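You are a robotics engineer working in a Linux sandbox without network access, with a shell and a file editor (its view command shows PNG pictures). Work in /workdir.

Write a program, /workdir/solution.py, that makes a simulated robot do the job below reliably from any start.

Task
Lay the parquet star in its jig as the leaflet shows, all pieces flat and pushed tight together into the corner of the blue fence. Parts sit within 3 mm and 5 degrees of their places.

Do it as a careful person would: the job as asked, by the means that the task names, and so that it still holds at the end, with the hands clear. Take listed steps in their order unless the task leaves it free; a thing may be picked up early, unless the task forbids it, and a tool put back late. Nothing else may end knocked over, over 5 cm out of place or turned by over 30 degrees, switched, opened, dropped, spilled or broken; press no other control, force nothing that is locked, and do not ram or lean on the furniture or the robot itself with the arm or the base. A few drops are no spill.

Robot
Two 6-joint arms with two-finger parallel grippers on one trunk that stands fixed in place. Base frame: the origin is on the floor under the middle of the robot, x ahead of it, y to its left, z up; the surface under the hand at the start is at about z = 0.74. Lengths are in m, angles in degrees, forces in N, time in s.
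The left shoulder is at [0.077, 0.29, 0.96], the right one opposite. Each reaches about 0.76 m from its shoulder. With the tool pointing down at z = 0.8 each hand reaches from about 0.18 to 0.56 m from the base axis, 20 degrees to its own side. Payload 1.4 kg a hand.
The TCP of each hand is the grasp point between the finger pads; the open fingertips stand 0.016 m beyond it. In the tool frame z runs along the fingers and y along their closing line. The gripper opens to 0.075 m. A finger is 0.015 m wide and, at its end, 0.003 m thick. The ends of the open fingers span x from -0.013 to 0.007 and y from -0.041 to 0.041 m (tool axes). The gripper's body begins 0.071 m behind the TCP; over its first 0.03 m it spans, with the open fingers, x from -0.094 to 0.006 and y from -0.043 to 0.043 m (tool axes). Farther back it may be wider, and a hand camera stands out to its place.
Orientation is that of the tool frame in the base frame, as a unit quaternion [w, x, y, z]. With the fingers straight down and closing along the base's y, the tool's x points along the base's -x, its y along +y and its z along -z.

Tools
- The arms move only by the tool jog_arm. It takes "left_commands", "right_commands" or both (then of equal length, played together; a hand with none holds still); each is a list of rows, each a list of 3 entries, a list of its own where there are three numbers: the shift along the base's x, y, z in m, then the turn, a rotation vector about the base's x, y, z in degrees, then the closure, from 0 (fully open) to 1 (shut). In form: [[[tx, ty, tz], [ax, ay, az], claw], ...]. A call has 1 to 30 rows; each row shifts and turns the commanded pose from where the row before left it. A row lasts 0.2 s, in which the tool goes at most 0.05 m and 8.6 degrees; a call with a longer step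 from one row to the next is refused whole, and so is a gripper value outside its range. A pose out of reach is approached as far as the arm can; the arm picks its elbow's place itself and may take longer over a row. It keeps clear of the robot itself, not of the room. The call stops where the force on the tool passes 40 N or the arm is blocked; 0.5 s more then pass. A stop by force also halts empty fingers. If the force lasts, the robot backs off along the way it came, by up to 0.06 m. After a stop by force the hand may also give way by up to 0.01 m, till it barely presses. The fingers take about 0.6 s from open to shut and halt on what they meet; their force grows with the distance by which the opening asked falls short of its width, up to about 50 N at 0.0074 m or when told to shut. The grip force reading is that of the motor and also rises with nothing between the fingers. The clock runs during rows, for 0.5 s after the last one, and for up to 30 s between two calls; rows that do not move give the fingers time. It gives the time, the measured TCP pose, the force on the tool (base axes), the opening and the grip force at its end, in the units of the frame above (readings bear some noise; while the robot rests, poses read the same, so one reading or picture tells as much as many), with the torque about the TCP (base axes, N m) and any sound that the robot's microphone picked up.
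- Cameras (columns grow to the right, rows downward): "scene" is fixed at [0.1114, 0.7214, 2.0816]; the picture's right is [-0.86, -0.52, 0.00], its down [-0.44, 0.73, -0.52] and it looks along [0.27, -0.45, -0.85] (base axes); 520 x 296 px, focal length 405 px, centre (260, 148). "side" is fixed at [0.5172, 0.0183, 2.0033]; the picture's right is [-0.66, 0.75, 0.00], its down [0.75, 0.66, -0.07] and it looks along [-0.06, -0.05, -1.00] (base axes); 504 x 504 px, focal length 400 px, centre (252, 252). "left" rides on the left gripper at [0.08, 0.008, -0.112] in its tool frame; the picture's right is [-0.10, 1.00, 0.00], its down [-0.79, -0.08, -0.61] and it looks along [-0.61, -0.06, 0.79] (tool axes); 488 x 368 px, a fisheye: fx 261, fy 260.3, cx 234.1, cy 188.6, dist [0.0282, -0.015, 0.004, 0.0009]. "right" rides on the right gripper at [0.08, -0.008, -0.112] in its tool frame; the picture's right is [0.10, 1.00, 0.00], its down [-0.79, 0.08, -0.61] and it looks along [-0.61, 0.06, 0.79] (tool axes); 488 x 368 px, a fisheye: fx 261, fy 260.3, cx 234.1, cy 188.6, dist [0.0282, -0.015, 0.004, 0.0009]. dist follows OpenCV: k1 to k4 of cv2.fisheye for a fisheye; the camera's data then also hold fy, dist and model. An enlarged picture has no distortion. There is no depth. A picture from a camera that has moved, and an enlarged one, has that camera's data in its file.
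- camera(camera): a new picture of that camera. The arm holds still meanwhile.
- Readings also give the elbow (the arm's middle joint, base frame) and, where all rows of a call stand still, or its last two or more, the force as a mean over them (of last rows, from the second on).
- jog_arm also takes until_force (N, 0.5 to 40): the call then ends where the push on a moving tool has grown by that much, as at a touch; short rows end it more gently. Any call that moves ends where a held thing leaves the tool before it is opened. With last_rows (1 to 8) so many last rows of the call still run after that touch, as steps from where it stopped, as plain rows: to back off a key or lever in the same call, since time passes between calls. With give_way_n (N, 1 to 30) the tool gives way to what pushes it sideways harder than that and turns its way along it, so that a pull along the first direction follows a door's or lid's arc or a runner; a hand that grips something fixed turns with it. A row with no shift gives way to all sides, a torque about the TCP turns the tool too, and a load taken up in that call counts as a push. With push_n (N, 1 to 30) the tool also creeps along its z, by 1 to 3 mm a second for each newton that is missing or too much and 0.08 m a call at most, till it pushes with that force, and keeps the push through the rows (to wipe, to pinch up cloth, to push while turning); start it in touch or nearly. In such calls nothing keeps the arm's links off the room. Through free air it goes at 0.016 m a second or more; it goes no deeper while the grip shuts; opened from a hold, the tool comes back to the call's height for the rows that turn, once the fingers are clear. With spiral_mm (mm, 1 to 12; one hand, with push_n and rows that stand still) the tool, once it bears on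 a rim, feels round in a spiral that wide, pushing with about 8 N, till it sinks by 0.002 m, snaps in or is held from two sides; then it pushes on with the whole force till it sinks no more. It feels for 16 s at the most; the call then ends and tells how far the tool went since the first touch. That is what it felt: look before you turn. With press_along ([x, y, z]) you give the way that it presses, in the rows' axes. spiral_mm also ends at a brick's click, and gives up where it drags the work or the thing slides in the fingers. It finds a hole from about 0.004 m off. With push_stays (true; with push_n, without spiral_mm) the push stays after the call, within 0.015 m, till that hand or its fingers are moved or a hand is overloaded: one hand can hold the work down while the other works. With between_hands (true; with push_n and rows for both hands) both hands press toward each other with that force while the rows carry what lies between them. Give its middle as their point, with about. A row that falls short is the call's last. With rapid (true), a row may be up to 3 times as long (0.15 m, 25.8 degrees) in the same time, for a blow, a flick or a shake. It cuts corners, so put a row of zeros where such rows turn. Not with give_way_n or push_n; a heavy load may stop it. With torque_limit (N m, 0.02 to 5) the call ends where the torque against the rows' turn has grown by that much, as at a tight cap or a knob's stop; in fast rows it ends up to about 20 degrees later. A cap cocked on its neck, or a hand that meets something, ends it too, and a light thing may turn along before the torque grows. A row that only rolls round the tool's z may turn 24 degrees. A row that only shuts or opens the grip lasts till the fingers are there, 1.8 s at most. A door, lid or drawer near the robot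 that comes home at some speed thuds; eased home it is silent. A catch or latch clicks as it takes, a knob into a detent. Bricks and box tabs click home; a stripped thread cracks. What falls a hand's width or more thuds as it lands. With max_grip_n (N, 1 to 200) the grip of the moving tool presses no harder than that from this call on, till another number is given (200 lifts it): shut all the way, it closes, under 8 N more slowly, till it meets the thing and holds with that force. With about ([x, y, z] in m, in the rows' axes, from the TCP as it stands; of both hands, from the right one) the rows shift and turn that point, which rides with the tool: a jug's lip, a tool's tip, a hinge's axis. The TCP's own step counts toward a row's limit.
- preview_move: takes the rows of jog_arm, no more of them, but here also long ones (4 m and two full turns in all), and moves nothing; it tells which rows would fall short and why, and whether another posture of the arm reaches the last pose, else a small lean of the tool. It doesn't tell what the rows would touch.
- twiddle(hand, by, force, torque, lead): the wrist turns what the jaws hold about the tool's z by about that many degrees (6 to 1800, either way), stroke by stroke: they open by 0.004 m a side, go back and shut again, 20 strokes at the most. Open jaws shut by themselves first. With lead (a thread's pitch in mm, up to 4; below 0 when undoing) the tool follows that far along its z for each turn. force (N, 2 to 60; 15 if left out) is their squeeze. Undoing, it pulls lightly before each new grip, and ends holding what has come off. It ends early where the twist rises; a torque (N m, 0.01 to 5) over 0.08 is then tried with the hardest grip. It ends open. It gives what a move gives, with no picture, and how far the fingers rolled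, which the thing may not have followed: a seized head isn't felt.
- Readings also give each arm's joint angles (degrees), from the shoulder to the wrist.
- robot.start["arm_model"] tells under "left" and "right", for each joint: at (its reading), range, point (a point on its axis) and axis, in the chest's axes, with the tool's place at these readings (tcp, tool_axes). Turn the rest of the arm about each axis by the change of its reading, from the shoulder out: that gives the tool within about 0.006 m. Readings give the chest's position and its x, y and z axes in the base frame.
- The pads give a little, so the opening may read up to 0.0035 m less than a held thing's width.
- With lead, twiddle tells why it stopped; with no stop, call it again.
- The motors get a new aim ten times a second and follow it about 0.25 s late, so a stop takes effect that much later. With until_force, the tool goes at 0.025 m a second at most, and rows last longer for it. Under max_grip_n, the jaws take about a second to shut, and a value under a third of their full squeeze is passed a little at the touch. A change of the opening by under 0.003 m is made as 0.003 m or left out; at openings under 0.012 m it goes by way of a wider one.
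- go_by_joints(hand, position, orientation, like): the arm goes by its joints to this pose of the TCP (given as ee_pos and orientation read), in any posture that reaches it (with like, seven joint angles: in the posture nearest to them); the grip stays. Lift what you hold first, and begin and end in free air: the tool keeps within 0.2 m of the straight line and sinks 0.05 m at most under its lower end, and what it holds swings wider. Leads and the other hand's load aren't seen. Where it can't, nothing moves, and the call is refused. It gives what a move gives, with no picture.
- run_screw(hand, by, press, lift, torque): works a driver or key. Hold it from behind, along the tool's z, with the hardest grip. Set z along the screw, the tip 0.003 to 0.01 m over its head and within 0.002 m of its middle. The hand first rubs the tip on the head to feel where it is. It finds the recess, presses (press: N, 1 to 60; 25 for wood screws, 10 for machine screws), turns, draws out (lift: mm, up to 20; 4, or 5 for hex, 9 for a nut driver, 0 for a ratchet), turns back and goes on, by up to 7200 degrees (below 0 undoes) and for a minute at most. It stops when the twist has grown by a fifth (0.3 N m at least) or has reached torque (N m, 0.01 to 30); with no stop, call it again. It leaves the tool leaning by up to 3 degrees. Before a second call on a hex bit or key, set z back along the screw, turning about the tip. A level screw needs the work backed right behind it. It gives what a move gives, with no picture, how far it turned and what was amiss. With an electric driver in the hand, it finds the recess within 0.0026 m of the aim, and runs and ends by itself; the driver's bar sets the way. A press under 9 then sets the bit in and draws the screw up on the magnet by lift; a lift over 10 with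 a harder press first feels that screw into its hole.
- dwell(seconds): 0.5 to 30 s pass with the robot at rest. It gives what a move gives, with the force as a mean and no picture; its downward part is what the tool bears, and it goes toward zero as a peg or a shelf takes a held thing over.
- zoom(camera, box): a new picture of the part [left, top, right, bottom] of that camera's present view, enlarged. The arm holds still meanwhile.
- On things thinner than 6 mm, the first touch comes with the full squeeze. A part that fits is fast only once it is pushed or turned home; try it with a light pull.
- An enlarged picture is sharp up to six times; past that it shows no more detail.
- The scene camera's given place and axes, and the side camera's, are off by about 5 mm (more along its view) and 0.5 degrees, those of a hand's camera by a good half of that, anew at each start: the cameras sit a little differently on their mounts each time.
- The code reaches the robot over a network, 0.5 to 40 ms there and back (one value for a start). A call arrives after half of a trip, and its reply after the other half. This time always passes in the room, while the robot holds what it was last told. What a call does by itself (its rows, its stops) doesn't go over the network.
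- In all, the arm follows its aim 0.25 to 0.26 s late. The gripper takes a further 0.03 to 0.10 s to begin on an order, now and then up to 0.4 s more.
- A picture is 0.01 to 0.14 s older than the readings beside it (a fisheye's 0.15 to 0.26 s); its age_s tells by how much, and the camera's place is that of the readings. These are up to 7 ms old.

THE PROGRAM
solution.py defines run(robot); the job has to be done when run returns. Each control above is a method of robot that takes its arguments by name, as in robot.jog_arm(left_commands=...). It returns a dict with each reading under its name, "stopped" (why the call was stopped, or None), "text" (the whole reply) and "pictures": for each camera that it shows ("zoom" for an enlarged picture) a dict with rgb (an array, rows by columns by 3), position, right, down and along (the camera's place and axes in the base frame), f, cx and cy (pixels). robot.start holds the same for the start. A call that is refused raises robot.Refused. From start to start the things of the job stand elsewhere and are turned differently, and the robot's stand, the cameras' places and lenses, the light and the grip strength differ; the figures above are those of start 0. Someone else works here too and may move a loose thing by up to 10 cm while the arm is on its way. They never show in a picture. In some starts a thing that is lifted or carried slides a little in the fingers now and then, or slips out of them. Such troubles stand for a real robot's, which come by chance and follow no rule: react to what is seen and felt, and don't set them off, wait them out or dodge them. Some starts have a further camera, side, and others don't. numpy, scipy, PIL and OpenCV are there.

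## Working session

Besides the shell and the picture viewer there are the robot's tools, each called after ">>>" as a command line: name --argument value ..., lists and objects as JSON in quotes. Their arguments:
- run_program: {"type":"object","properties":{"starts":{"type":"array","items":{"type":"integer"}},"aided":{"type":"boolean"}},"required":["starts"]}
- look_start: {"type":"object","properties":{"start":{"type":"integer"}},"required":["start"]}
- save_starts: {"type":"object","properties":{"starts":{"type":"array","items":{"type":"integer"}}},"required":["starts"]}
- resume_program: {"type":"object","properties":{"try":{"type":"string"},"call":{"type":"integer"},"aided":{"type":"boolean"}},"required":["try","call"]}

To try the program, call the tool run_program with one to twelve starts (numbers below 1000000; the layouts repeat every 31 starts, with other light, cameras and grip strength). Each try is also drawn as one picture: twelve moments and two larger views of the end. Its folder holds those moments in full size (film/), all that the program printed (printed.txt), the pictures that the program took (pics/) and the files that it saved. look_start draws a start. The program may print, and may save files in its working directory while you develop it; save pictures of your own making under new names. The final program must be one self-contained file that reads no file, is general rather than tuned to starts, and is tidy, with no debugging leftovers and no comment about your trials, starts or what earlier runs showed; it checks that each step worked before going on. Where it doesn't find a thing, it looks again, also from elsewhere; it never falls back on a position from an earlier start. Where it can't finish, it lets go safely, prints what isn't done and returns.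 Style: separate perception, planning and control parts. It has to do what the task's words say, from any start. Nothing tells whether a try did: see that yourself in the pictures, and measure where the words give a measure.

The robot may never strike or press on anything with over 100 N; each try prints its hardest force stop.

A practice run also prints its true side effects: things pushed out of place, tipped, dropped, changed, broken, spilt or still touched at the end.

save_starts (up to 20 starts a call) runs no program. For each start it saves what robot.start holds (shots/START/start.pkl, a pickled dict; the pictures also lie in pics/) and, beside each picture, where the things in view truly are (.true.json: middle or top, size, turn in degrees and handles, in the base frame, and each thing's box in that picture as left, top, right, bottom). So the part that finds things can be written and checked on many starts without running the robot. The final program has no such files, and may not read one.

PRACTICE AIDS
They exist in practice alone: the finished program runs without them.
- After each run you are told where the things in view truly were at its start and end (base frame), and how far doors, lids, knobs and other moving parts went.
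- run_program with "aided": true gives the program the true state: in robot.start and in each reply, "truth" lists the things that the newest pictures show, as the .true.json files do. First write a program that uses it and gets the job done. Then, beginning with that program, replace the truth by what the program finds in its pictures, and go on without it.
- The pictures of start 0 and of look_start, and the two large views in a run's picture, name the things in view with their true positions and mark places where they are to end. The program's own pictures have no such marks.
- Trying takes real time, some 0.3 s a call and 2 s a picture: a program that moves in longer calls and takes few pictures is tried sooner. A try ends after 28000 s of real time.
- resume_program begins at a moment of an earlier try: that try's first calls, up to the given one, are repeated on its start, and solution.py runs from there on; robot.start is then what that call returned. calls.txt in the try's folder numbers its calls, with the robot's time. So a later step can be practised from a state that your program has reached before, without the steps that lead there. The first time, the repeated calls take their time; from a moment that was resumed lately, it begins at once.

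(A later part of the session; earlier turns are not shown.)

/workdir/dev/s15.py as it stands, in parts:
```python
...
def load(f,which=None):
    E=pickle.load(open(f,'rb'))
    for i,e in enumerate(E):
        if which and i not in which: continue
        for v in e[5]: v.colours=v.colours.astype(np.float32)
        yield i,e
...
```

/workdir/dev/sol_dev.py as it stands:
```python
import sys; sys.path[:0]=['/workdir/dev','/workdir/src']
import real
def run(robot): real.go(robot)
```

View /tmp/a.png

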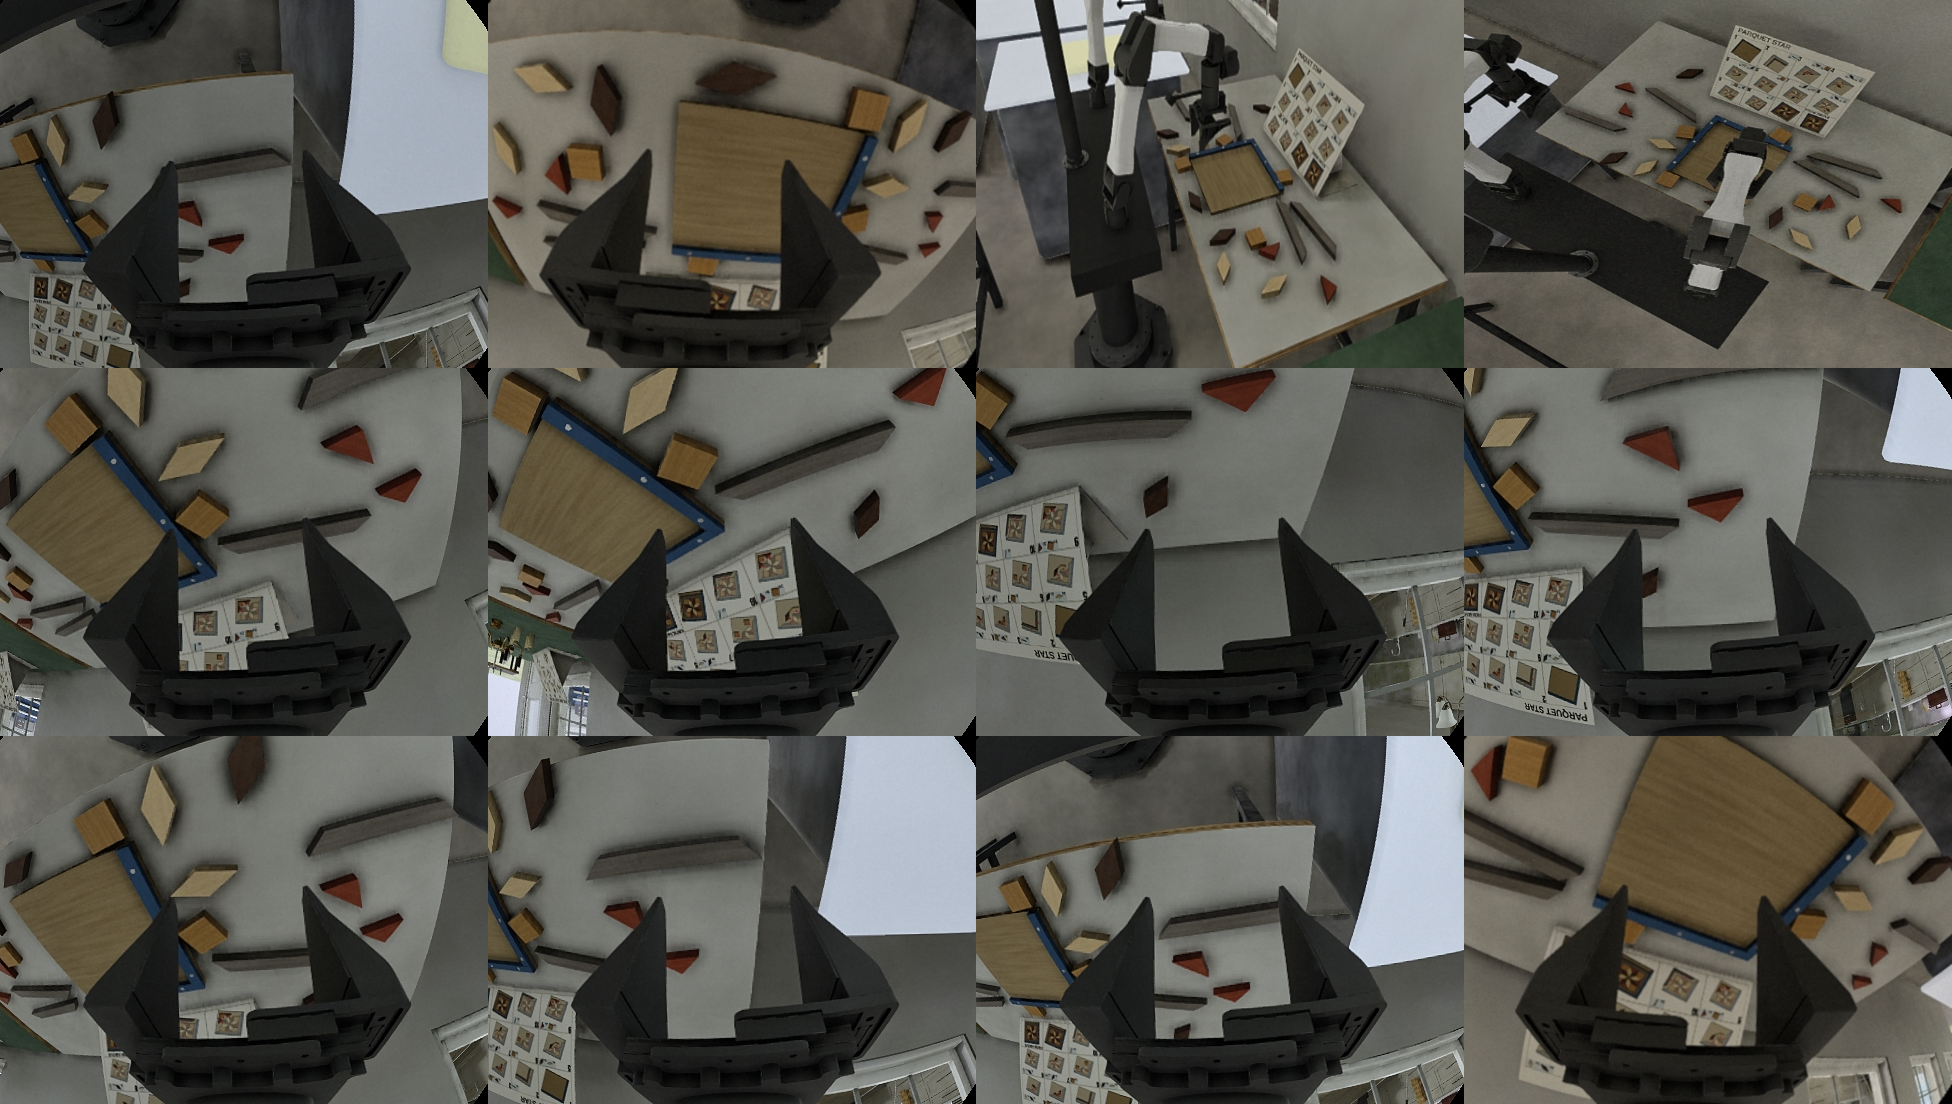

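```bash
cd /workdir && cat > dev/leafzoom.py <<'E'
import numpy as np, pickle
def go(robot):
    out=[]
    for cam in ("scene","side"):
        p=robot.start["pictures"].get(cam)
        if p is None: continue
        d=np.array([0.75,-0.08,0.84])-np.array(p["position"])
        l=np.array([d@np.array(p[k]) for k in ("right","down","along")])
        u,v=l[:2]/l[2]*p["f"]+np.array([p["cx"],p["cy"]])
        H,W=p["rgb"].shape[:2]
        w=0.62/l[2]*p["f"]*(1.3 if cam=="scene" else 1); h=w*H/W
        u=np.clip(u,w/2,W-w/2); v=np.clip(v,h/2,H-h/2)
        z=robot.zoom(camera=cam,box=[int(u-w/2),int(v-h/2),int(u+w/2),int(v+h/2)])["pictures"]["zoom"]
        out.append({k:z[k] for k in ("rgb","position","right","down","along","f","cx","cy")})
    pickle.dump(out,open("leaf.pkl","wb"))
E
cat > solution.py <<'E'
import sys; sys.path[:0]=['/workdir/dev','/workdir/src']
import leafzoom
def run(robot): leafzoom.go(robot)
E
```

```text
(no output)
```

>>> run_program --starts '[0,1,2,3,4,5,6,7,8,9,10,11]' --aided true

```text
start 0: the program ran to its end; ended at 0 s after 2 calls; force stops 0; side effects: none; picture: runs/040_start0/film.png
truly, at the start (base frame, m): maple diamond middle [0.348, 0.192, 0.749], turned -89.0 degrees; walnut diamond middle [0.294, -0.284, 0.749], turned -91.0 degrees; maple diamond middle [0.3, -0.109, 0.749], turned -67.0 degrees; walnut diamond middle [0.452, -0.273, 0.749], turned -81.0 degrees; maple diamond middle [0.326, -0.421, 0.749], turned -84.0 degrees; walnut diamond middle [0.294, 0.362, 0.749], turned -44.0 degrees; maple diamond middle [0.39, -0.42, 0.749], turned -92.0 degrees; walnut diamond middle [0.405, 0.343, 0.749], turned -89.0 degrees; oak square middle [0.423, 0.159, 0.749], turned -91.0 degrees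; cherry triangle middle [0.48, 0.324, 0.749], turned 0.0 degrees; ash border strip middle [0.551, 0.271, 0.749], turned -90.0 degrees; oak square middle [0.571, -0.252, 0.749], turned -137.0 degrees; cherry triangle middle [0.477, -0.382, 0.749], turned -25.0 degrees; ash border strip middle [0.562, -0.43, 0.749], turned 91.0 degrees; oak square middle [0.467, 0.24, 0.749], turned -103.0 degrees; cherry triangle middle [0.509, 0.457, 0.749], turned -157.0 degrees
truly, at the end (base frame, m): maple diamond middle [0.348, 0.192, 0.749], turned -89.0 degrees; walnut diamond middle [0.294, -0.284, 0.749], turned -91.0 degrees; maple diamond middle [0.3, -0.109, 0.749], turned -67.0 degrees; walnut diamond middle [0.452, -0.273, 0.749], turned -81.0 degrees; maple diamond middle [0.326, -0.421, 0.749], turned -84.0 degrees; walnut diamond middle [0.294, 0.362, 0.749], turned -44.0 degrees; maple diamond middle [0.39, -0.42, 0.749], turned -92.0 degrees; walnut diamond middle [0.405, 0.343, 0.749], turned -89.0 degrees; oak square middle [0.423, 0.159, 0.749], turned -91.0 degrees; cherry triangle middle [0.48, 0.324, 0.749], turned 0.0 degrees; ash border strip middle [0.551, 0.271, 0.749], turned -90.0 degrees; oak square middle [0.571, -0.252, 0.749], turned -137.0 degrees; cherry triangle middle [0.477, -0.382, 0.749], turned -25.0 degrees; ash border strip middle [0.562, -0.43, 0.749], turned 91.0 degrees; oak square middle [0.467, 0.24, 0.749], turned -103.0 degrees; cherry triangle middle [0.509, 0.457, 0.749], turned -157.0 degrees

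start 1: the program ran to its end; ended at 0 s after 2 calls; force stops 0; side effects: none; picture: runs/040_start1/film.png
truly, at the start (base frame, m): maple diamond middle [0.317, 0.29, 0.749], turned -104.0 degrees; walnut diamond middle [0.305, -0.194, 0.749], turned -91.0 degrees; maple diamond middle [0.403, 0.281, 0.749], turned 80.0 degrees; walnut diamond middle [0.365, -0.196, 0.749], turned -88.0 degrees; maple diamond middle [0.383, -0.417, 0.749], turned -70.0 degrees; walnut diamond middle [0.308, 0.413, 0.749], turned -91.0 degrees; maple diamond middle [0.725, -0.295, 0.749], turned -51.0 degrees; walnut diamond middle [0.405, 0.464, 0.749], turned 91.0 degrees; oak square middle [0.275, 0.091, 0.749], turned -18.0 degrees; cherry triangle middle [0.68, 0.377, 0.749], turned 75.0 degrees; ash border strip middle [0.554, 0.336, 0.749], turned -98.0 degrees; oak square middle [0.305, -0.302, 0.749], turned 22.0 degrees; cherry triangle middle [0.467, -0.115, 0.749], turned -45.0 degrees; ash border strip middle [0.558, -0.244, 0.749], turned 94.0 degrees; oak square middle [0.475, 0.383, 0.749], turned -102.0 degrees; cherry triangle middle [0.405, 0.58, 0.749], turned 131.0 degrees
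truly, at the end (base frame, m): maple diamond middle [0.317, 0.29, 0.749], turned -104.0 degrees; walnut diamond middle [0.305, -0.194, 0.749], turned -91.0 degrees; maple diamond middle [0.403, 0.281, 0.749], turned 80.0 degrees; walnut diamond middle [0.365, -0.196, 0.749], turned -88.0 degrees; maple diamond middle [0.383, -0.417, 0.749], turned -70.0 degrees; walnut diamond middle [0.308, 0.413, 0.749], turned -91.0 degrees; maple diamond middle [0.725, -0.295, 0.749], turned -51.0 degrees; walnut diamond middle [0.405, 0.464, 0.749], turned 91.0 degrees; oak square middle [0.275, 0.091, 0.749], turned -18.0 degrees; cherry triangle middle [0.68, 0.377, 0.749], turned 75.0 degrees; ash border strip middle [0.554, 0.336, 0.749], turned -98.0 degrees; oak square middle [0.305, -0.302, 0.749], turned 22.0 degrees; cherry triangle middle [0.467, -0.115, 0.749], turned -45.0 degrees; ash border strip middle [0.558, -0.244, 0.749], turned 94.0 degrees; oak square middle [0.475, 0.383, 0.749], turned -102.0 degrees; cherry triangle middle [0.405, 0.58, 0.749], turned 131.0 degrees

start 2: the program ran to its end; ended at 0 s after 2 calls; force stops 0; side effects: none; picture: runs/040_start2/film.png
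truly, at the start (base frame, m): maple diamond middle [0.322, 0.235, 0.749], turned -94.0 degrees; walnut diamond middle [0.303, -0.312, 0.749], turned -85.0 degrees; maple diamond middle [0.302, -0.038, 0.749], turned 116.0 degrees; walnut diamond middle [0.394, -0.263, 0.749], turned -72.0 degrees; maple diamond middle [0.317, -0.453, 0.749], turned -97.0 degrees; walnut diamond middle [0.404, 0.508, 0.749], turned 60.0 degrees; maple diamond middle [0.407, -0.394, 0.749], turned -78.0 degrees; walnut diamond middle [0.38, 0.357, 0.749], turned -71.0 degrees; oak square middle [0.465, 0.187, 0.749], turned -109.0 degrees; cherry triangle middle [0.774, 0.312, 0.749], turned -56.0 degrees; ash border strip middle [0.552, 0.319, 0.749], turned -90.0 degrees; oak square middle [0.486, -0.218, 0.749], turned -96.0 degrees; cherry triangle middle [0.694, -0.406, 0.749], turned -39.0 degrees; ash border strip middle [0.572, -0.299, 0.749], turned -93.0 degrees; oak square middle [0.477, 0.312, 0.749], turned -35.0 degrees; cherry triangle middle [0.284, 0.389, 0.749], turned -174.0 degrees
truly, at the end (base frame, m): maple diamond middle [0.322, 0.235, 0.749], turned -94.0 degrees; walnut diamond middle [0.303, -0.312, 0.749], turned -85.0 degrees; maple diamond middle [0.302, -0.038, 0.749], turned 116.0 degrees; walnut diamond middle [0.394, -0.263, 0.749], turned -72.0 degrees; maple diamond middle [0.317, -0.453, 0.749], turned -97.0 degrees; walnut diamond middle [0.404, 0.508, 0.749], turned 60.0 degrees; maple diamond middle [0.407, -0.394, 0.749], turned -78.0 degrees; walnut diamond middle [0.38, 0.357, 0.749], turned -71.0 degrees; oak square middle [0.465, 0.187, 0.749], turned -109.0 degrees; cherry triangle middle [0.774, 0.312, 0.749], turned -56.0 degrees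; ash border strip middle [0.552, 0.319, 0.749], turned -90.0 degrees; oak square middle [0.486, -0.218, 0.749], turned -96.0 degrees; cherry triangle middle [0.694, -0.406, 0.749], turned -39.0 degrees; ash border strip middle [0.572, -0.299, 0.749], turned -93.0 degrees; oak square middle [0.477, 0.312, 0.749], turned -35.0 degrees; cherry triangle middle [0.284, 0.389, 0.749], turned -174.0 degrees

start 3: the program ran to its end; ended at 0 s after 2 calls; force stops 0; side effects: none; picture: runs/040_start3/film.png
truly, at the start (base frame, m): maple diamond middle [0.354, 0.179, 0.749], turned -61.0 degrees; walnut diamond middle [0.332, -0.187, 0.749], turned -89.0 degrees; maple diamond middle [0.44, 0.185, 0.749], turned -92.0 degrees; walnut diamond middle [0.418, -0.242, 0.749], turned -65.0 degrees; maple diamond middle [0.388, -0.366, 0.749], turned -105.0 degrees; walnut diamond middle [0.334, 0.041, 0.749], turned 64.0 degrees; maple diamond middle [0.371, -0.475, 0.749], turned -7.0 degrees; walnut diamond middle [0.372, 0.328, 0.749], turned -171.0 degrees; oak square middle [0.515, 0.165, 0.749], turned -82.0 degrees; cherry triangle middle [0.368, 0.476, 0.749], turned 9.0 degrees; ash border strip middle [0.625, 0.276, 0.749], turned -89.0 degrees; oak square middle [0.511, -0.26, 0.749], turned -35.0 degrees; cherry triangle middle [0.484, -0.591, 0.749], turned -79.0 degrees; ash border strip middle [0.591, -0.363, 0.749], turned -92.0 degrees; oak square middle [0.516, 0.284, 0.749], turned -127.0 degrees; cherry triangle middle [0.468, 0.447, 0.749], turned -103.0 degrees
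truly, at the end (base frame, m): maple diamond middle [0.354, 0.179, 0.749], turned -61.0 degrees; walnut diamond middle [0.332, -0.187, 0.749], turned -89.0 degrees; maple diamond middle [0.44, 0.185, 0.749], turned -92.0 degrees; walnut diamond middle [0.418, -0.242, 0.749], turned -65.0 degrees; maple diamond middle [0.388, -0.366, 0.749], turned -105.0 degrees; walnut diamond middle [0.334, 0.041, 0.749], turned 64.0 degrees; maple diamond middle [0.371, -0.475, 0.749], turned -7.0 degrees; walnut diamond middle [0.372, 0.328, 0.749], turned -171.0 degrees; oak square middle [0.515, 0.165, 0.749], turned -82.0 degrees; cherry triangle middle [0.368, 0.476, 0.749], turned 9.0 degrees; ash border strip middle [0.625, 0.276, 0.749], turned -89.0 degrees; oak square middle [0.511, -0.26, 0.749], turned -35.0 degrees; cherry triangle middle [0.484, -0.591, 0.749], turned -79.0 degrees; ash border strip middle [0.591, -0.363, 0.749], turned -92.0 degrees; oak square middle [0.516, 0.284, 0.749], turned -127.0 degrees; cherry triangle middle [0.468, 0.447, 0.749], turned -103.0 degrees

start 4: the program ran to its end; ended at 0 s after 2 calls; force stops 0; side effects: none; picture: runs/040_start4/film.png
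truly, at the start (base frame, m): maple diamond middle [0.206, 0.086, 0.749], turned 78.0 degrees; walnut diamond middle [0.291, -0.19, 0.749], turned -96.0 degrees; maple diamond middle [0.286, 0.566, 0.749], turned 12.0 degrees; walnut diamond middle [0.409, -0.163, 0.749], turned 15.0 degrees; maple diamond middle [0.293, -0.362, 0.749], turned -75.0 degrees; walnut diamond middle [0.52, 0.535, 0.749], turned 14.0 degrees; maple diamond middle [0.401, -0.476, 0.749], turned 77.0 degrees; walnut diamond middle [0.248, 0.367, 0.749], turned -107.0 degrees; oak square middle [0.45, 0.251, 0.749], turned -18.0 degrees; cherry triangle middle [0.663, 0.319, 0.749], turned -30.0 degrees; ash border strip middle [0.515, 0.355, 0.749], turned -90.0 degrees; oak square middle [0.602, 0.127, 0.749], turned 76.0 degrees; cherry triangle middle [0.451, -0.267, 0.749], turned 99.0 degrees; ash border strip middle [0.522, -0.242, 0.749], turned -93.0 degrees; oak square middle [0.424, 0.382, 0.749], turned -31.0 degrees; cherry triangle middle [0.305, 0.259, 0.749], turned 163.0 degrees
truly, at the end (base frame, m): maple diamond middle [0.206, 0.086, 0.749], turned 78.0 degrees; walnut diamond middle [0.291, -0.19, 0.749], turned -96.0 degrees; maple diamond middle [0.286, 0.566, 0.749], turned 12.0 degrees; walnut diamond middle [0.409, -0.163, 0.749], turned 15.0 degrees; maple diamond middle [0.293, -0.362, 0.749], turned -75.0 degrees; walnut diamond middle [0.52, 0.535, 0.749], turned 14.0 degrees; maple diamond middle [0.401, -0.476, 0.749], turned 77.0 degrees; walnut diamond middle [0.248, 0.367, 0.749], turned -107.0 degrees; oak square middle [0.45, 0.251, 0.749], turned -18.0 degrees; cherry triangle middle [0.663, 0.319, 0.749], turned -30.0 degrees; ash border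 strip middle [0.515, 0.355, 0.749], turned -90.0 degrees; oak square middle [0.602, 0.127, 0.749], turned 76.0 degrees; cherry triangle middle [0.451, -0.267, 0.749], turned 99.0 degrees; ash border strip middle [0.522, -0.242, 0.749], turned -93.0 degrees; oak square middle [0.424, 0.382, 0.749], turned -31.0 degrees; cherry triangle middle [0.305, 0.259, 0.749], turned 163.0 degrees

start 5: the program ran to its end; ended at 0 s after 2 calls; force stops 0; side effects: none; picture: runs/040_start5/film.png
truly, at the start (base frame, m): maple diamond middle [0.416, 0.21, 0.749], turned -92.0 degrees; walnut diamond middle [0.389, -0.393, 0.749], turned 56.0 degrees; maple diamond middle [0.496, 0.174, 0.749], turned -101.0 degrees; walnut diamond middle [0.462, -0.246, 0.749], turned 3.0 degrees; maple diamond middle [0.404, -0.536, 0.749], turned -96.0 degrees; walnut diamond middle [0.384, 0.406, 0.749], turned -61.0 degrees; maple diamond middle [0.485, -0.39, 0.749], turned -101.0 degrees; walnut diamond middle [0.503, 0.333, 0.749], turned -67.0 degrees; oak square middle [0.578, 0.214, 0.749], turned 78.0 degrees; cherry triangle middle [0.467, 0.482, 0.749], turned -86.0 degrees; ash border strip middle [0.658, 0.245, 0.749], turned -89.0 degrees; oak square middle [0.587, -0.264, 0.749], turned -83.0 degrees; cherry triangle middle [0.486, -0.537, 0.749], turned -99.0 degrees; ash border strip middle [0.665, -0.355, 0.749], turned -90.0 degrees; oak square middle [0.397, 0.071, 0.749], turned -93.0 degrees; cherry triangle middle [0.646, 0.451, 0.749], turned 45.0 degrees
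truly, at the end (base frame, m): maple diamond middle [0.416, 0.21, 0.749], turned -92.0 degrees; walnut diamond middle [0.389, -0.393, 0.749], turned 56.0 degrees; maple diamond middle [0.496, 0.174, 0.749], turned -101.0 degrees; walnut diamond middle [0.462, -0.246, 0.749], turned 3.0 degrees; maple diamond middle [0.404, -0.536, 0.749], turned -96.0 degrees; walnut diamond middle [0.384, 0.406, 0.749], turned -61.0 degrees; maple diamond middle [0.485, -0.39, 0.749], turned -101.0 degrees; walnut diamond middle [0.503, 0.333, 0.749], turned -67.0 degrees; oak square middle [0.578, 0.214, 0.749], turned 78.0 degrees; cherry triangle middle [0.467, 0.482, 0.749], turned -86.0 degrees; ash border strip middle [0.658, 0.245, 0.749], turned -89.0 degrees; oak square middle [0.587, -0.264, 0.749], turned -83.0 degrees; cherry triangle middle [0.486, -0.537, 0.749], turned -99.0 degrees; ash border strip middle [0.665, -0.355, 0.749], turned -90.0 degrees; oak square middle [0.397, 0.071, 0.749], turned -93.0 degrees; cherry triangle middle [0.646, 0.451, 0.749], turned 45.0 degrees

start 6: the program ran to its end; ended at 0 s after 2 calls; force stops 0; side effects: none; picture: runs/040_start6/film.png
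truly, at the start (base frame, m): maple diamond middle [0.352, 0.208, 0.749], turned -121.0 degrees; walnut diamond middle [0.353, -0.318, 0.749], turned -93.0 degrees; maple diamond middle [0.521, 0.218, 0.749], turned 14.0 degrees; walnut diamond middle [0.339, -0.13, 0.749], turned -63.0 degrees; maple diamond middle [0.355, -0.458, 0.749], turned -89.0 degrees; walnut diamond middle [0.314, 0.458, 0.749], turned 95.0 degrees; maple diamond middle [0.43, -0.359, 0.749], turned -91.0 degrees; walnut diamond middle [0.422, 0.345, 0.749], turned -109.0 degrees; oak square middle [0.324, 0.105, 0.749], turned 175.0 degrees; cherry triangle middle [0.534, 0.382, 0.749], turned -25.0 degrees; ash border strip middle [0.612, 0.301, 0.749], turned -92.0 degrees; oak square middle [0.754, -0.29, 0.749], turned 157.0 degrees; cherry triangle middle [0.549, -0.386, 0.749], turned 90.0 degrees; ash border strip middle [0.625, -0.289, 0.749], turned -89.0 degrees; oak square middle [0.405, 0.491, 0.749], turned -49.0 degrees; cherry triangle middle [0.59, 0.528, 0.749], turned 86.0 degrees
truly, at the end (base frame, m): maple diamond middle [0.352, 0.208, 0.749], turned -121.0 degrees; walnut diamond middle [0.353, -0.318, 0.749], turned -93.0 degrees; maple diamond middle [0.521, 0.218, 0.749], turned 14.0 degrees; walnut diamond middle [0.339, -0.13, 0.749], turned -63.0 degrees; maple diamond middle [0.355, -0.458, 0.749], turned -89.0 degrees; walnut diamond middle [0.314, 0.458, 0.749], turned 95.0 degrees; maple diamond middle [0.43, -0.359, 0.749], turned -91.0 degrees; walnut diamond middle [0.422, 0.345, 0.749], turned -109.0 degrees; oak square middle [0.324, 0.105, 0.749], turned 175.0 degrees; cherry triangle middle [0.534, 0.382, 0.749], turned -25.0 degrees; ash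 border strip middle [0.612, 0.301, 0.749], turned -92.0 degrees; oak square middle [0.754, -0.29, 0.749], turned 157.0 degrees; cherry triangle middle [0.549, -0.386, 0.749], turned 90.0 degrees; ash border strip middle [0.625, -0.289, 0.749], turned -89.0 degrees; oak square middle [0.405, 0.491, 0.749], turned -49.0 degrees; cherry triangle middle [0.59, 0.528, 0.749], turned 86.0 degrees

start 7: the program ran to its end; ended at 0 s after 2 calls; force stops 0; side effects: none; picture: runs/040_start7/film.png
truly, at the start (base frame, m): maple diamond middle [0.288, 0.146, 0.749], turned -110.0 degrees; walnut diamond middle [0.252, -0.189, 0.749], turned -85.0 degrees; maple diamond middle [0.296, 0.273, 0.749], turned -175.0 degrees; walnut diamond middle [0.369, -0.241, 0.749], turned -87.0 degrees; maple diamond middle [0.274, -0.369, 0.749], turned -155.0 degrees; walnut diamond middle [0.319, 0.387, 0.749], turned 95.0 degrees; maple diamond middle [0.471, -0.346, 0.749], turned -90.0 degrees; walnut diamond middle [0.384, 0.368, 0.749], turned -91.0 degrees; oak square middle [0.394, 0.201, 0.749], turned -90.0 degrees; cherry triangle middle [0.461, 0.286, 0.749], turned -72.0 degrees; ash border strip middle [0.551, 0.31, 0.749], turned -98.0 degrees; oak square middle [0.465, -0.25, 0.749], turned -93.0 degrees; cherry triangle middle [0.36, -0.491, 0.749], turned -169.0 degrees; ash border strip middle [0.546, -0.435, 0.749], turned -87.0 degrees; oak square middle [0.715, 0.265, 0.749], turned -109.0 degrees; cherry triangle middle [0.503, 0.508, 0.749], turned -22.0 degrees
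truly, at the end (base frame, m): maple diamond middle [0.288, 0.146, 0.749], turned -110.0 degrees; walnut diamond middle [0.252, -0.189, 0.749], turned -85.0 degrees; maple diamond middle [0.296, 0.273, 0.749], turned -175.0 degrees; walnut diamond middle [0.369, -0.241, 0.749], turned -87.0 degrees; maple diamond middle [0.274, -0.369, 0.749], turned -155.0 degrees; walnut diamond middle [0.319, 0.387, 0.749], turned 95.0 degrees; maple diamond middle [0.471, -0.346, 0.749], turned -90.0 degrees; walnut diamond middle [0.384, 0.368, 0.749], turned -91.0 degrees; oak square middle [0.394, 0.201, 0.749], turned -90.0 degrees; cherry triangle middle [0.461, 0.286, 0.749], turned -72.0 degrees; ash border strip middle [0.551, 0.31, 0.749], turned -98.0 degrees; oak square middle [0.465, -0.25, 0.749], turned -93.0 degrees; cherry triangle middle [0.36, -0.491, 0.749], turned -169.0 degrees; ash border strip middle [0.546, -0.435, 0.749], turned -87.0 degrees; oak square middle [0.715, 0.265, 0.749], turned -109.0 degrees; cherry triangle middle [0.503, 0.508, 0.749], turned -22.0 degrees

start 8: the program ran to its end; ended at 0 s after 2 calls; force stops 0; side effects: none; picture: runs/040_start8/film.png
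truly, at the start (base frame, m): maple diamond middle [0.31, 0.099, 0.749], turned -113.0 degrees; walnut diamond middle [0.275, -0.185, 0.749], turned -55.0 degrees; maple diamond middle [0.39, 0.093, 0.749], turned -94.0 degrees; walnut diamond middle [0.326, -0.339, 0.749], turned -156.0 degrees; maple diamond middle [0.27, -0.461, 0.749], turned -58.0 degrees; walnut diamond middle [0.304, 0.226, 0.749], turned -105.0 degrees; maple diamond middle [0.377, -0.454, 0.749], turned -76.0 degrees; walnut diamond middle [0.39, 0.226, 0.749], turned -90.0 degrees; oak square middle [0.464, 0.156, 0.749], turned 76.0 degrees; cherry triangle middle [0.364, 0.359, 0.749], turned -5.0 degrees; ash border strip middle [0.565, 0.155, 0.749], turned -90.0 degrees; oak square middle [0.666, -0.527, 0.749], turned -178.0 degrees; cherry triangle middle [0.699, -0.381, 0.749], turned 167.0 degrees; ash border strip middle [0.471, -0.448, 0.749], turned -88.0 degrees; oak square middle [0.284, -0.03, 0.749], turned 42.0 degrees; cherry triangle middle [0.503, 0.298, 0.749], turned 71.0 degrees
truly, at the end (base frame, m): maple diamond middle [0.31, 0.099, 0.749], turned -113.0 degrees; walnut diamond middle [0.275, -0.185, 0.749], turned -55.0 degrees; maple diamond middle [0.39, 0.093, 0.749], turned -94.0 degrees; walnut diamond middle [0.326, -0.339, 0.749], turned -156.0 degrees; maple diamond middle [0.27, -0.461, 0.749], turned -58.0 degrees; walnut diamond middle [0.304, 0.226, 0.749], turned -105.0 degrees; maple diamond middle [0.377, -0.454, 0.749], turned -76.0 degrees; walnut diamond middle [0.39, 0.226, 0.749], turned -90.0 degrees; oak square middle [0.464, 0.156, 0.749], turned 76.0 degrees; cherry triangle middle [0.364, 0.359, 0.749], turned -5.0 degrees;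 ash border strip middle [0.565, 0.155, 0.749], turned -90.0 degrees; oak square middle [0.666, -0.527, 0.749], turned -178.0 degrees; cherry triangle middle [0.699, -0.381, 0.749], turned 167.0 degrees; ash border strip middle [0.471, -0.448, 0.749], turned -88.0 degrees; oak square middle [0.284, -0.03, 0.749], turned 42.0 degrees; cherry triangle middle [0.503, 0.298, 0.749], turned 71.0 degrees

start 9: the program ran to its end; ended at 0 s after 2 calls; force stops 0; side effects: none; picture: runs/040_start9/film.png
truly, at the start (base frame, m): maple diamond middle [0.217, 0.041, 0.749], turned 65.0 degrees; walnut diamond middle [0.23, -0.316, 0.749], turned -93.0 degrees; maple diamond middle [0.429, 0.18, 0.749], turned -120.0 degrees; walnut diamond middle [0.398, -0.38, 0.749], turned -180.0 degrees; maple diamond middle [0.349, -0.474, 0.749], turned 33.0 degrees; walnut diamond middle [0.269, 0.375, 0.749], turned -2.0 degrees; maple diamond middle [0.439, -0.474, 0.749], turned 90.0 degrees; walnut diamond middle [0.348, 0.272, 0.749], turned -90.0 degrees; oak square middle [0.241, -0.062, 0.749], turned 175.0 degrees; cherry triangle middle [0.45, 0.281, 0.749], turned -164.0 degrees; ash border strip middle [0.527, 0.217, 0.749], turned -91.0 degrees; oak square middle [0.344, -0.302, 0.749], turned -100.0 degrees; cherry triangle middle [0.316, -0.61, 0.749], turned 128.0 degrees; ash border strip middle [0.507, -0.418, 0.749], turned -95.0 degrees; oak square middle [0.257, 0.21, 0.749], turned 59.0 degrees; cherry triangle middle [0.44, 0.378, 0.749], turned -47.0 degrees
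truly, at the end (base frame, m): maple diamond middle [0.217, 0.041, 0.749], turned 65.0 degrees; walnut diamond middle [0.23, -0.316, 0.749], turned -93.0 degrees; maple diamond middle [0.429, 0.18, 0.749], turned -120.0 degrees; walnut diamond middle [0.398, -0.38, 0.749], turned -180.0 degrees; maple diamond middle [0.349, -0.474, 0.749], turned 33.0 degrees; walnut diamond middle [0.269, 0.375, 0.749], turned -2.0 degrees; maple diamond middle [0.439, -0.474, 0.749], turned 90.0 degrees; walnut diamond middle [0.348, 0.272, 0.749], turned -90.0 degrees; oak square middle [0.241, -0.062, 0.749], turned 175.0 degrees; cherry triangle middle [0.45, 0.281, 0.749], turned -164.0 degrees; ash border strip middle [0.527, 0.217, 0.749], turned -91.0 degrees; oak square middle [0.344, -0.302, 0.749], turned -100.0 degrees; cherry triangle middle [0.316, -0.61, 0.749], turned 128.0 degrees; ash border strip middle [0.507, -0.418, 0.749], turned -95.0 degrees; oak square middle [0.257, 0.21, 0.749], turned 59.0 degrees; cherry triangle middle [0.44, 0.378, 0.749], turned -47.0 degrees

start 10: the program ran to its end; ended at 0 s after 2 calls; force stops 0; side effects: none; picture: runs/040_start10/film.png
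truly, at the start (base frame, m): maple diamond middle [0.336, 0.18, 0.749], turned -83.0 degrees; walnut diamond middle [0.342, -0.224, 0.749], turned 90.0 degrees; maple diamond middle [0.524, 0.219, 0.749], turned -83.0 degrees; walnut diamond middle [0.417, -0.261, 0.749], turned -93.0 degrees; maple diamond middle [0.336, -0.361, 0.749], turned -84.0 degrees; walnut diamond middle [0.348, 0.321, 0.749], turned 149.0 degrees; maple diamond middle [0.464, -0.553, 0.749], turned -170.0 degrees; walnut diamond middle [0.451, 0.377, 0.749], turned -91.0 degrees; oak square middle [0.792, 0.345, 0.749], turned 91.0 degrees; cherry triangle middle [0.427, 0.214, 0.749], turned 166.0 degrees; ash border strip middle [0.605, 0.297, 0.749], turned -90.0 degrees; oak square middle [0.324, -0.032, 0.749], turned -104.0 degrees; cherry triangle middle [0.356, -0.475, 0.749], turned -85.0 degrees; ash border strip middle [0.617, -0.33, 0.749], turned 96.0 degrees; oak square middle [0.535, 0.321, 0.749], turned -71.0 degrees; cherry triangle middle [0.548, 0.488, 0.749], turned 19.0 degrees
truly, at the end (base frame, m): maple diamond middle [0.336, 0.18, 0.749], turned -83.0 degrees; walnut diamond middle [0.342, -0.224, 0.749], turned 90.0 degrees; maple diamond middle [0.524, 0.219, 0.749], turned -83.0 degrees; walnut diamond middle [0.417, -0.261, 0.749], turned -93.0 degrees; maple diamond middle [0.336, -0.361, 0.749], turned -84.0 degrees; walnut diamond middle [0.348, 0.321, 0.749], turned 149.0 degrees; maple diamond middle [0.464, -0.553, 0.749], turned -170.0 degrees; walnut diamond middle [0.451, 0.377, 0.749], turned -91.0 degrees; oak square middle [0.792, 0.345, 0.749], turned 91.0 degrees; cherry triangle middle [0.427, 0.214, 0.749], turned 166.0 degrees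; ash border strip middle [0.605, 0.297, 0.749], turned -90.0 degrees; oak square middle [0.324, -0.032, 0.749], turned -104.0 degrees; cherry triangle middle [0.356, -0.475, 0.749], turned -85.0 degrees; ash border strip middle [0.617, -0.33, 0.749], turned 96.0 degrees; oak square middle [0.535, 0.321, 0.749], turned -71.0 degrees; cherry triangle middle [0.548, 0.488, 0.749], turned 19.0 degrees

start 11: the program ran to its end; ended at 0 s after 2 calls; force stops 0; side effects: none; picture: runs/040_start11/film.png
truly, at the start (base frame, m): maple diamond middle [0.403, 0.166, 0.749], turned -154.0 degrees; walnut diamond middle [0.287, -0.291, 0.749], turned 100.0 degrees; maple diamond middle [0.289, 0.075, 0.749], turned -67.0 degrees; walnut diamond middle [0.29, -0.154, 0.749], turned -98.0 degrees; maple diamond middle [0.29, -0.414, 0.749], turned -95.0 degrees; walnut diamond middle [0.264, 0.353, 0.749], turned -129.0 degrees; maple diamond middle [0.393, -0.353, 0.749], turned -78.0 degrees; walnut diamond middle [0.43, 0.293, 0.749], turned -12.0 degrees; oak square middle [0.478, 0.421, 0.749], turned 139.0 degrees; cherry triangle middle [0.648, 0.343, 0.749], turned 163.0 degrees; ash border strip middle [0.564, 0.244, 0.749], turned -85.0 degrees; oak square middle [0.48, -0.254, 0.749], turned -98.0 degrees; cherry triangle middle [0.562, -0.526, 0.749], turned 171.0 degrees; ash border strip middle [0.564, -0.342, 0.749], turned -89.0 degrees; oak square middle [0.291, 0.193, 0.749], turned -162.0 degrees; cherry triangle middle [0.367, 0.451, 0.749], turned -59.0 degrees
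truly, at the end (base frame, m): maple diamond middle [0.403, 0.166, 0.749], turned -154.0 degrees; walnut diamond middle [0.287, -0.291, 0.749], turned 100.0 degrees; maple diamond middle [0.289, 0.075, 0.749], turned -67.0 degrees; walnut diamond middle [0.29, -0.154, 0.749], turned -98.0 degrees; maple diamond middle [0.29, -0.414, 0.749], turned -95.0 degrees; walnut diamond middle [0.264, 0.353, 0.749], turned -129.0 degrees; maple diamond middle [0.393, -0.353, 0.749], turned -78.0 degrees; walnut diamond middle [0.43, 0.293, 0.749], turned -12.0 degrees; oak square middle [0.478, 0.421, 0.749], turned 139.0 degrees; cherry triangle middle [0.648, 0.343, 0.749], turned 163.0 degrees; ash border strip middle [0.564, 0.244, 0.749], turned -85.0 degrees; oak square middle [0.48, -0.254, 0.749], turned -98.0 degrees; cherry triangle middle [0.562, -0.526, 0.749], turned 171.0 degrees; ash border strip middle [0.564, -0.342, 0.749], turned -89.0 degrees; oak square middle [0.291, 0.193, 0.749], turned -162.0 degrees; cherry triangle middle [0.367, 0.451, 0.749], turned -59.0 degrees
```

```bash
cd /workdir && cp dev/sol_dev.py solution.py && cat > dev/leafmont.py <<'E'
import numpy as np,pickle,cv2,glob
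def rect(z,x0,y0,S=1200):
    a=np.arange(0.30,-0.30,-1/S); u=np.arange(0.36,-0.06,-1/S)
    A,U=np.meshgrid(a,u)
    P=np.stack([x0+U*.5,y0+A,0.745+U*.866],-1)-np.array(z["position"])
    l=np.stack([P@np.array(z[k]) for k in ("right","down","along")],-1)
    px=(l[...,:2]/l[...,2:]*z["f"]+[z["cx"],z["cy"]]).astype(np.float32)
    return cv2.remap(z["rgb"][...,::-1].copy(),px,None,cv2.INTER_CUBIC)
ims=[]
for s in range(12):
    zs=pickle.load(open(f"runs/040_start{s}/leaf.pkl","rb"))
    im=rect(zs[0],0.72,0.0)
    ims.append(cv2.putText(im,str(s),(10,30),0,1,(0,0,255),2))
cv2.imwrite("/tmp/a.png",np.vstack([np.hstack(ims[i:i+3]) for i in range(0,12,3)]))
E
python dev/leafmont.py
```

```text
(no output)
```

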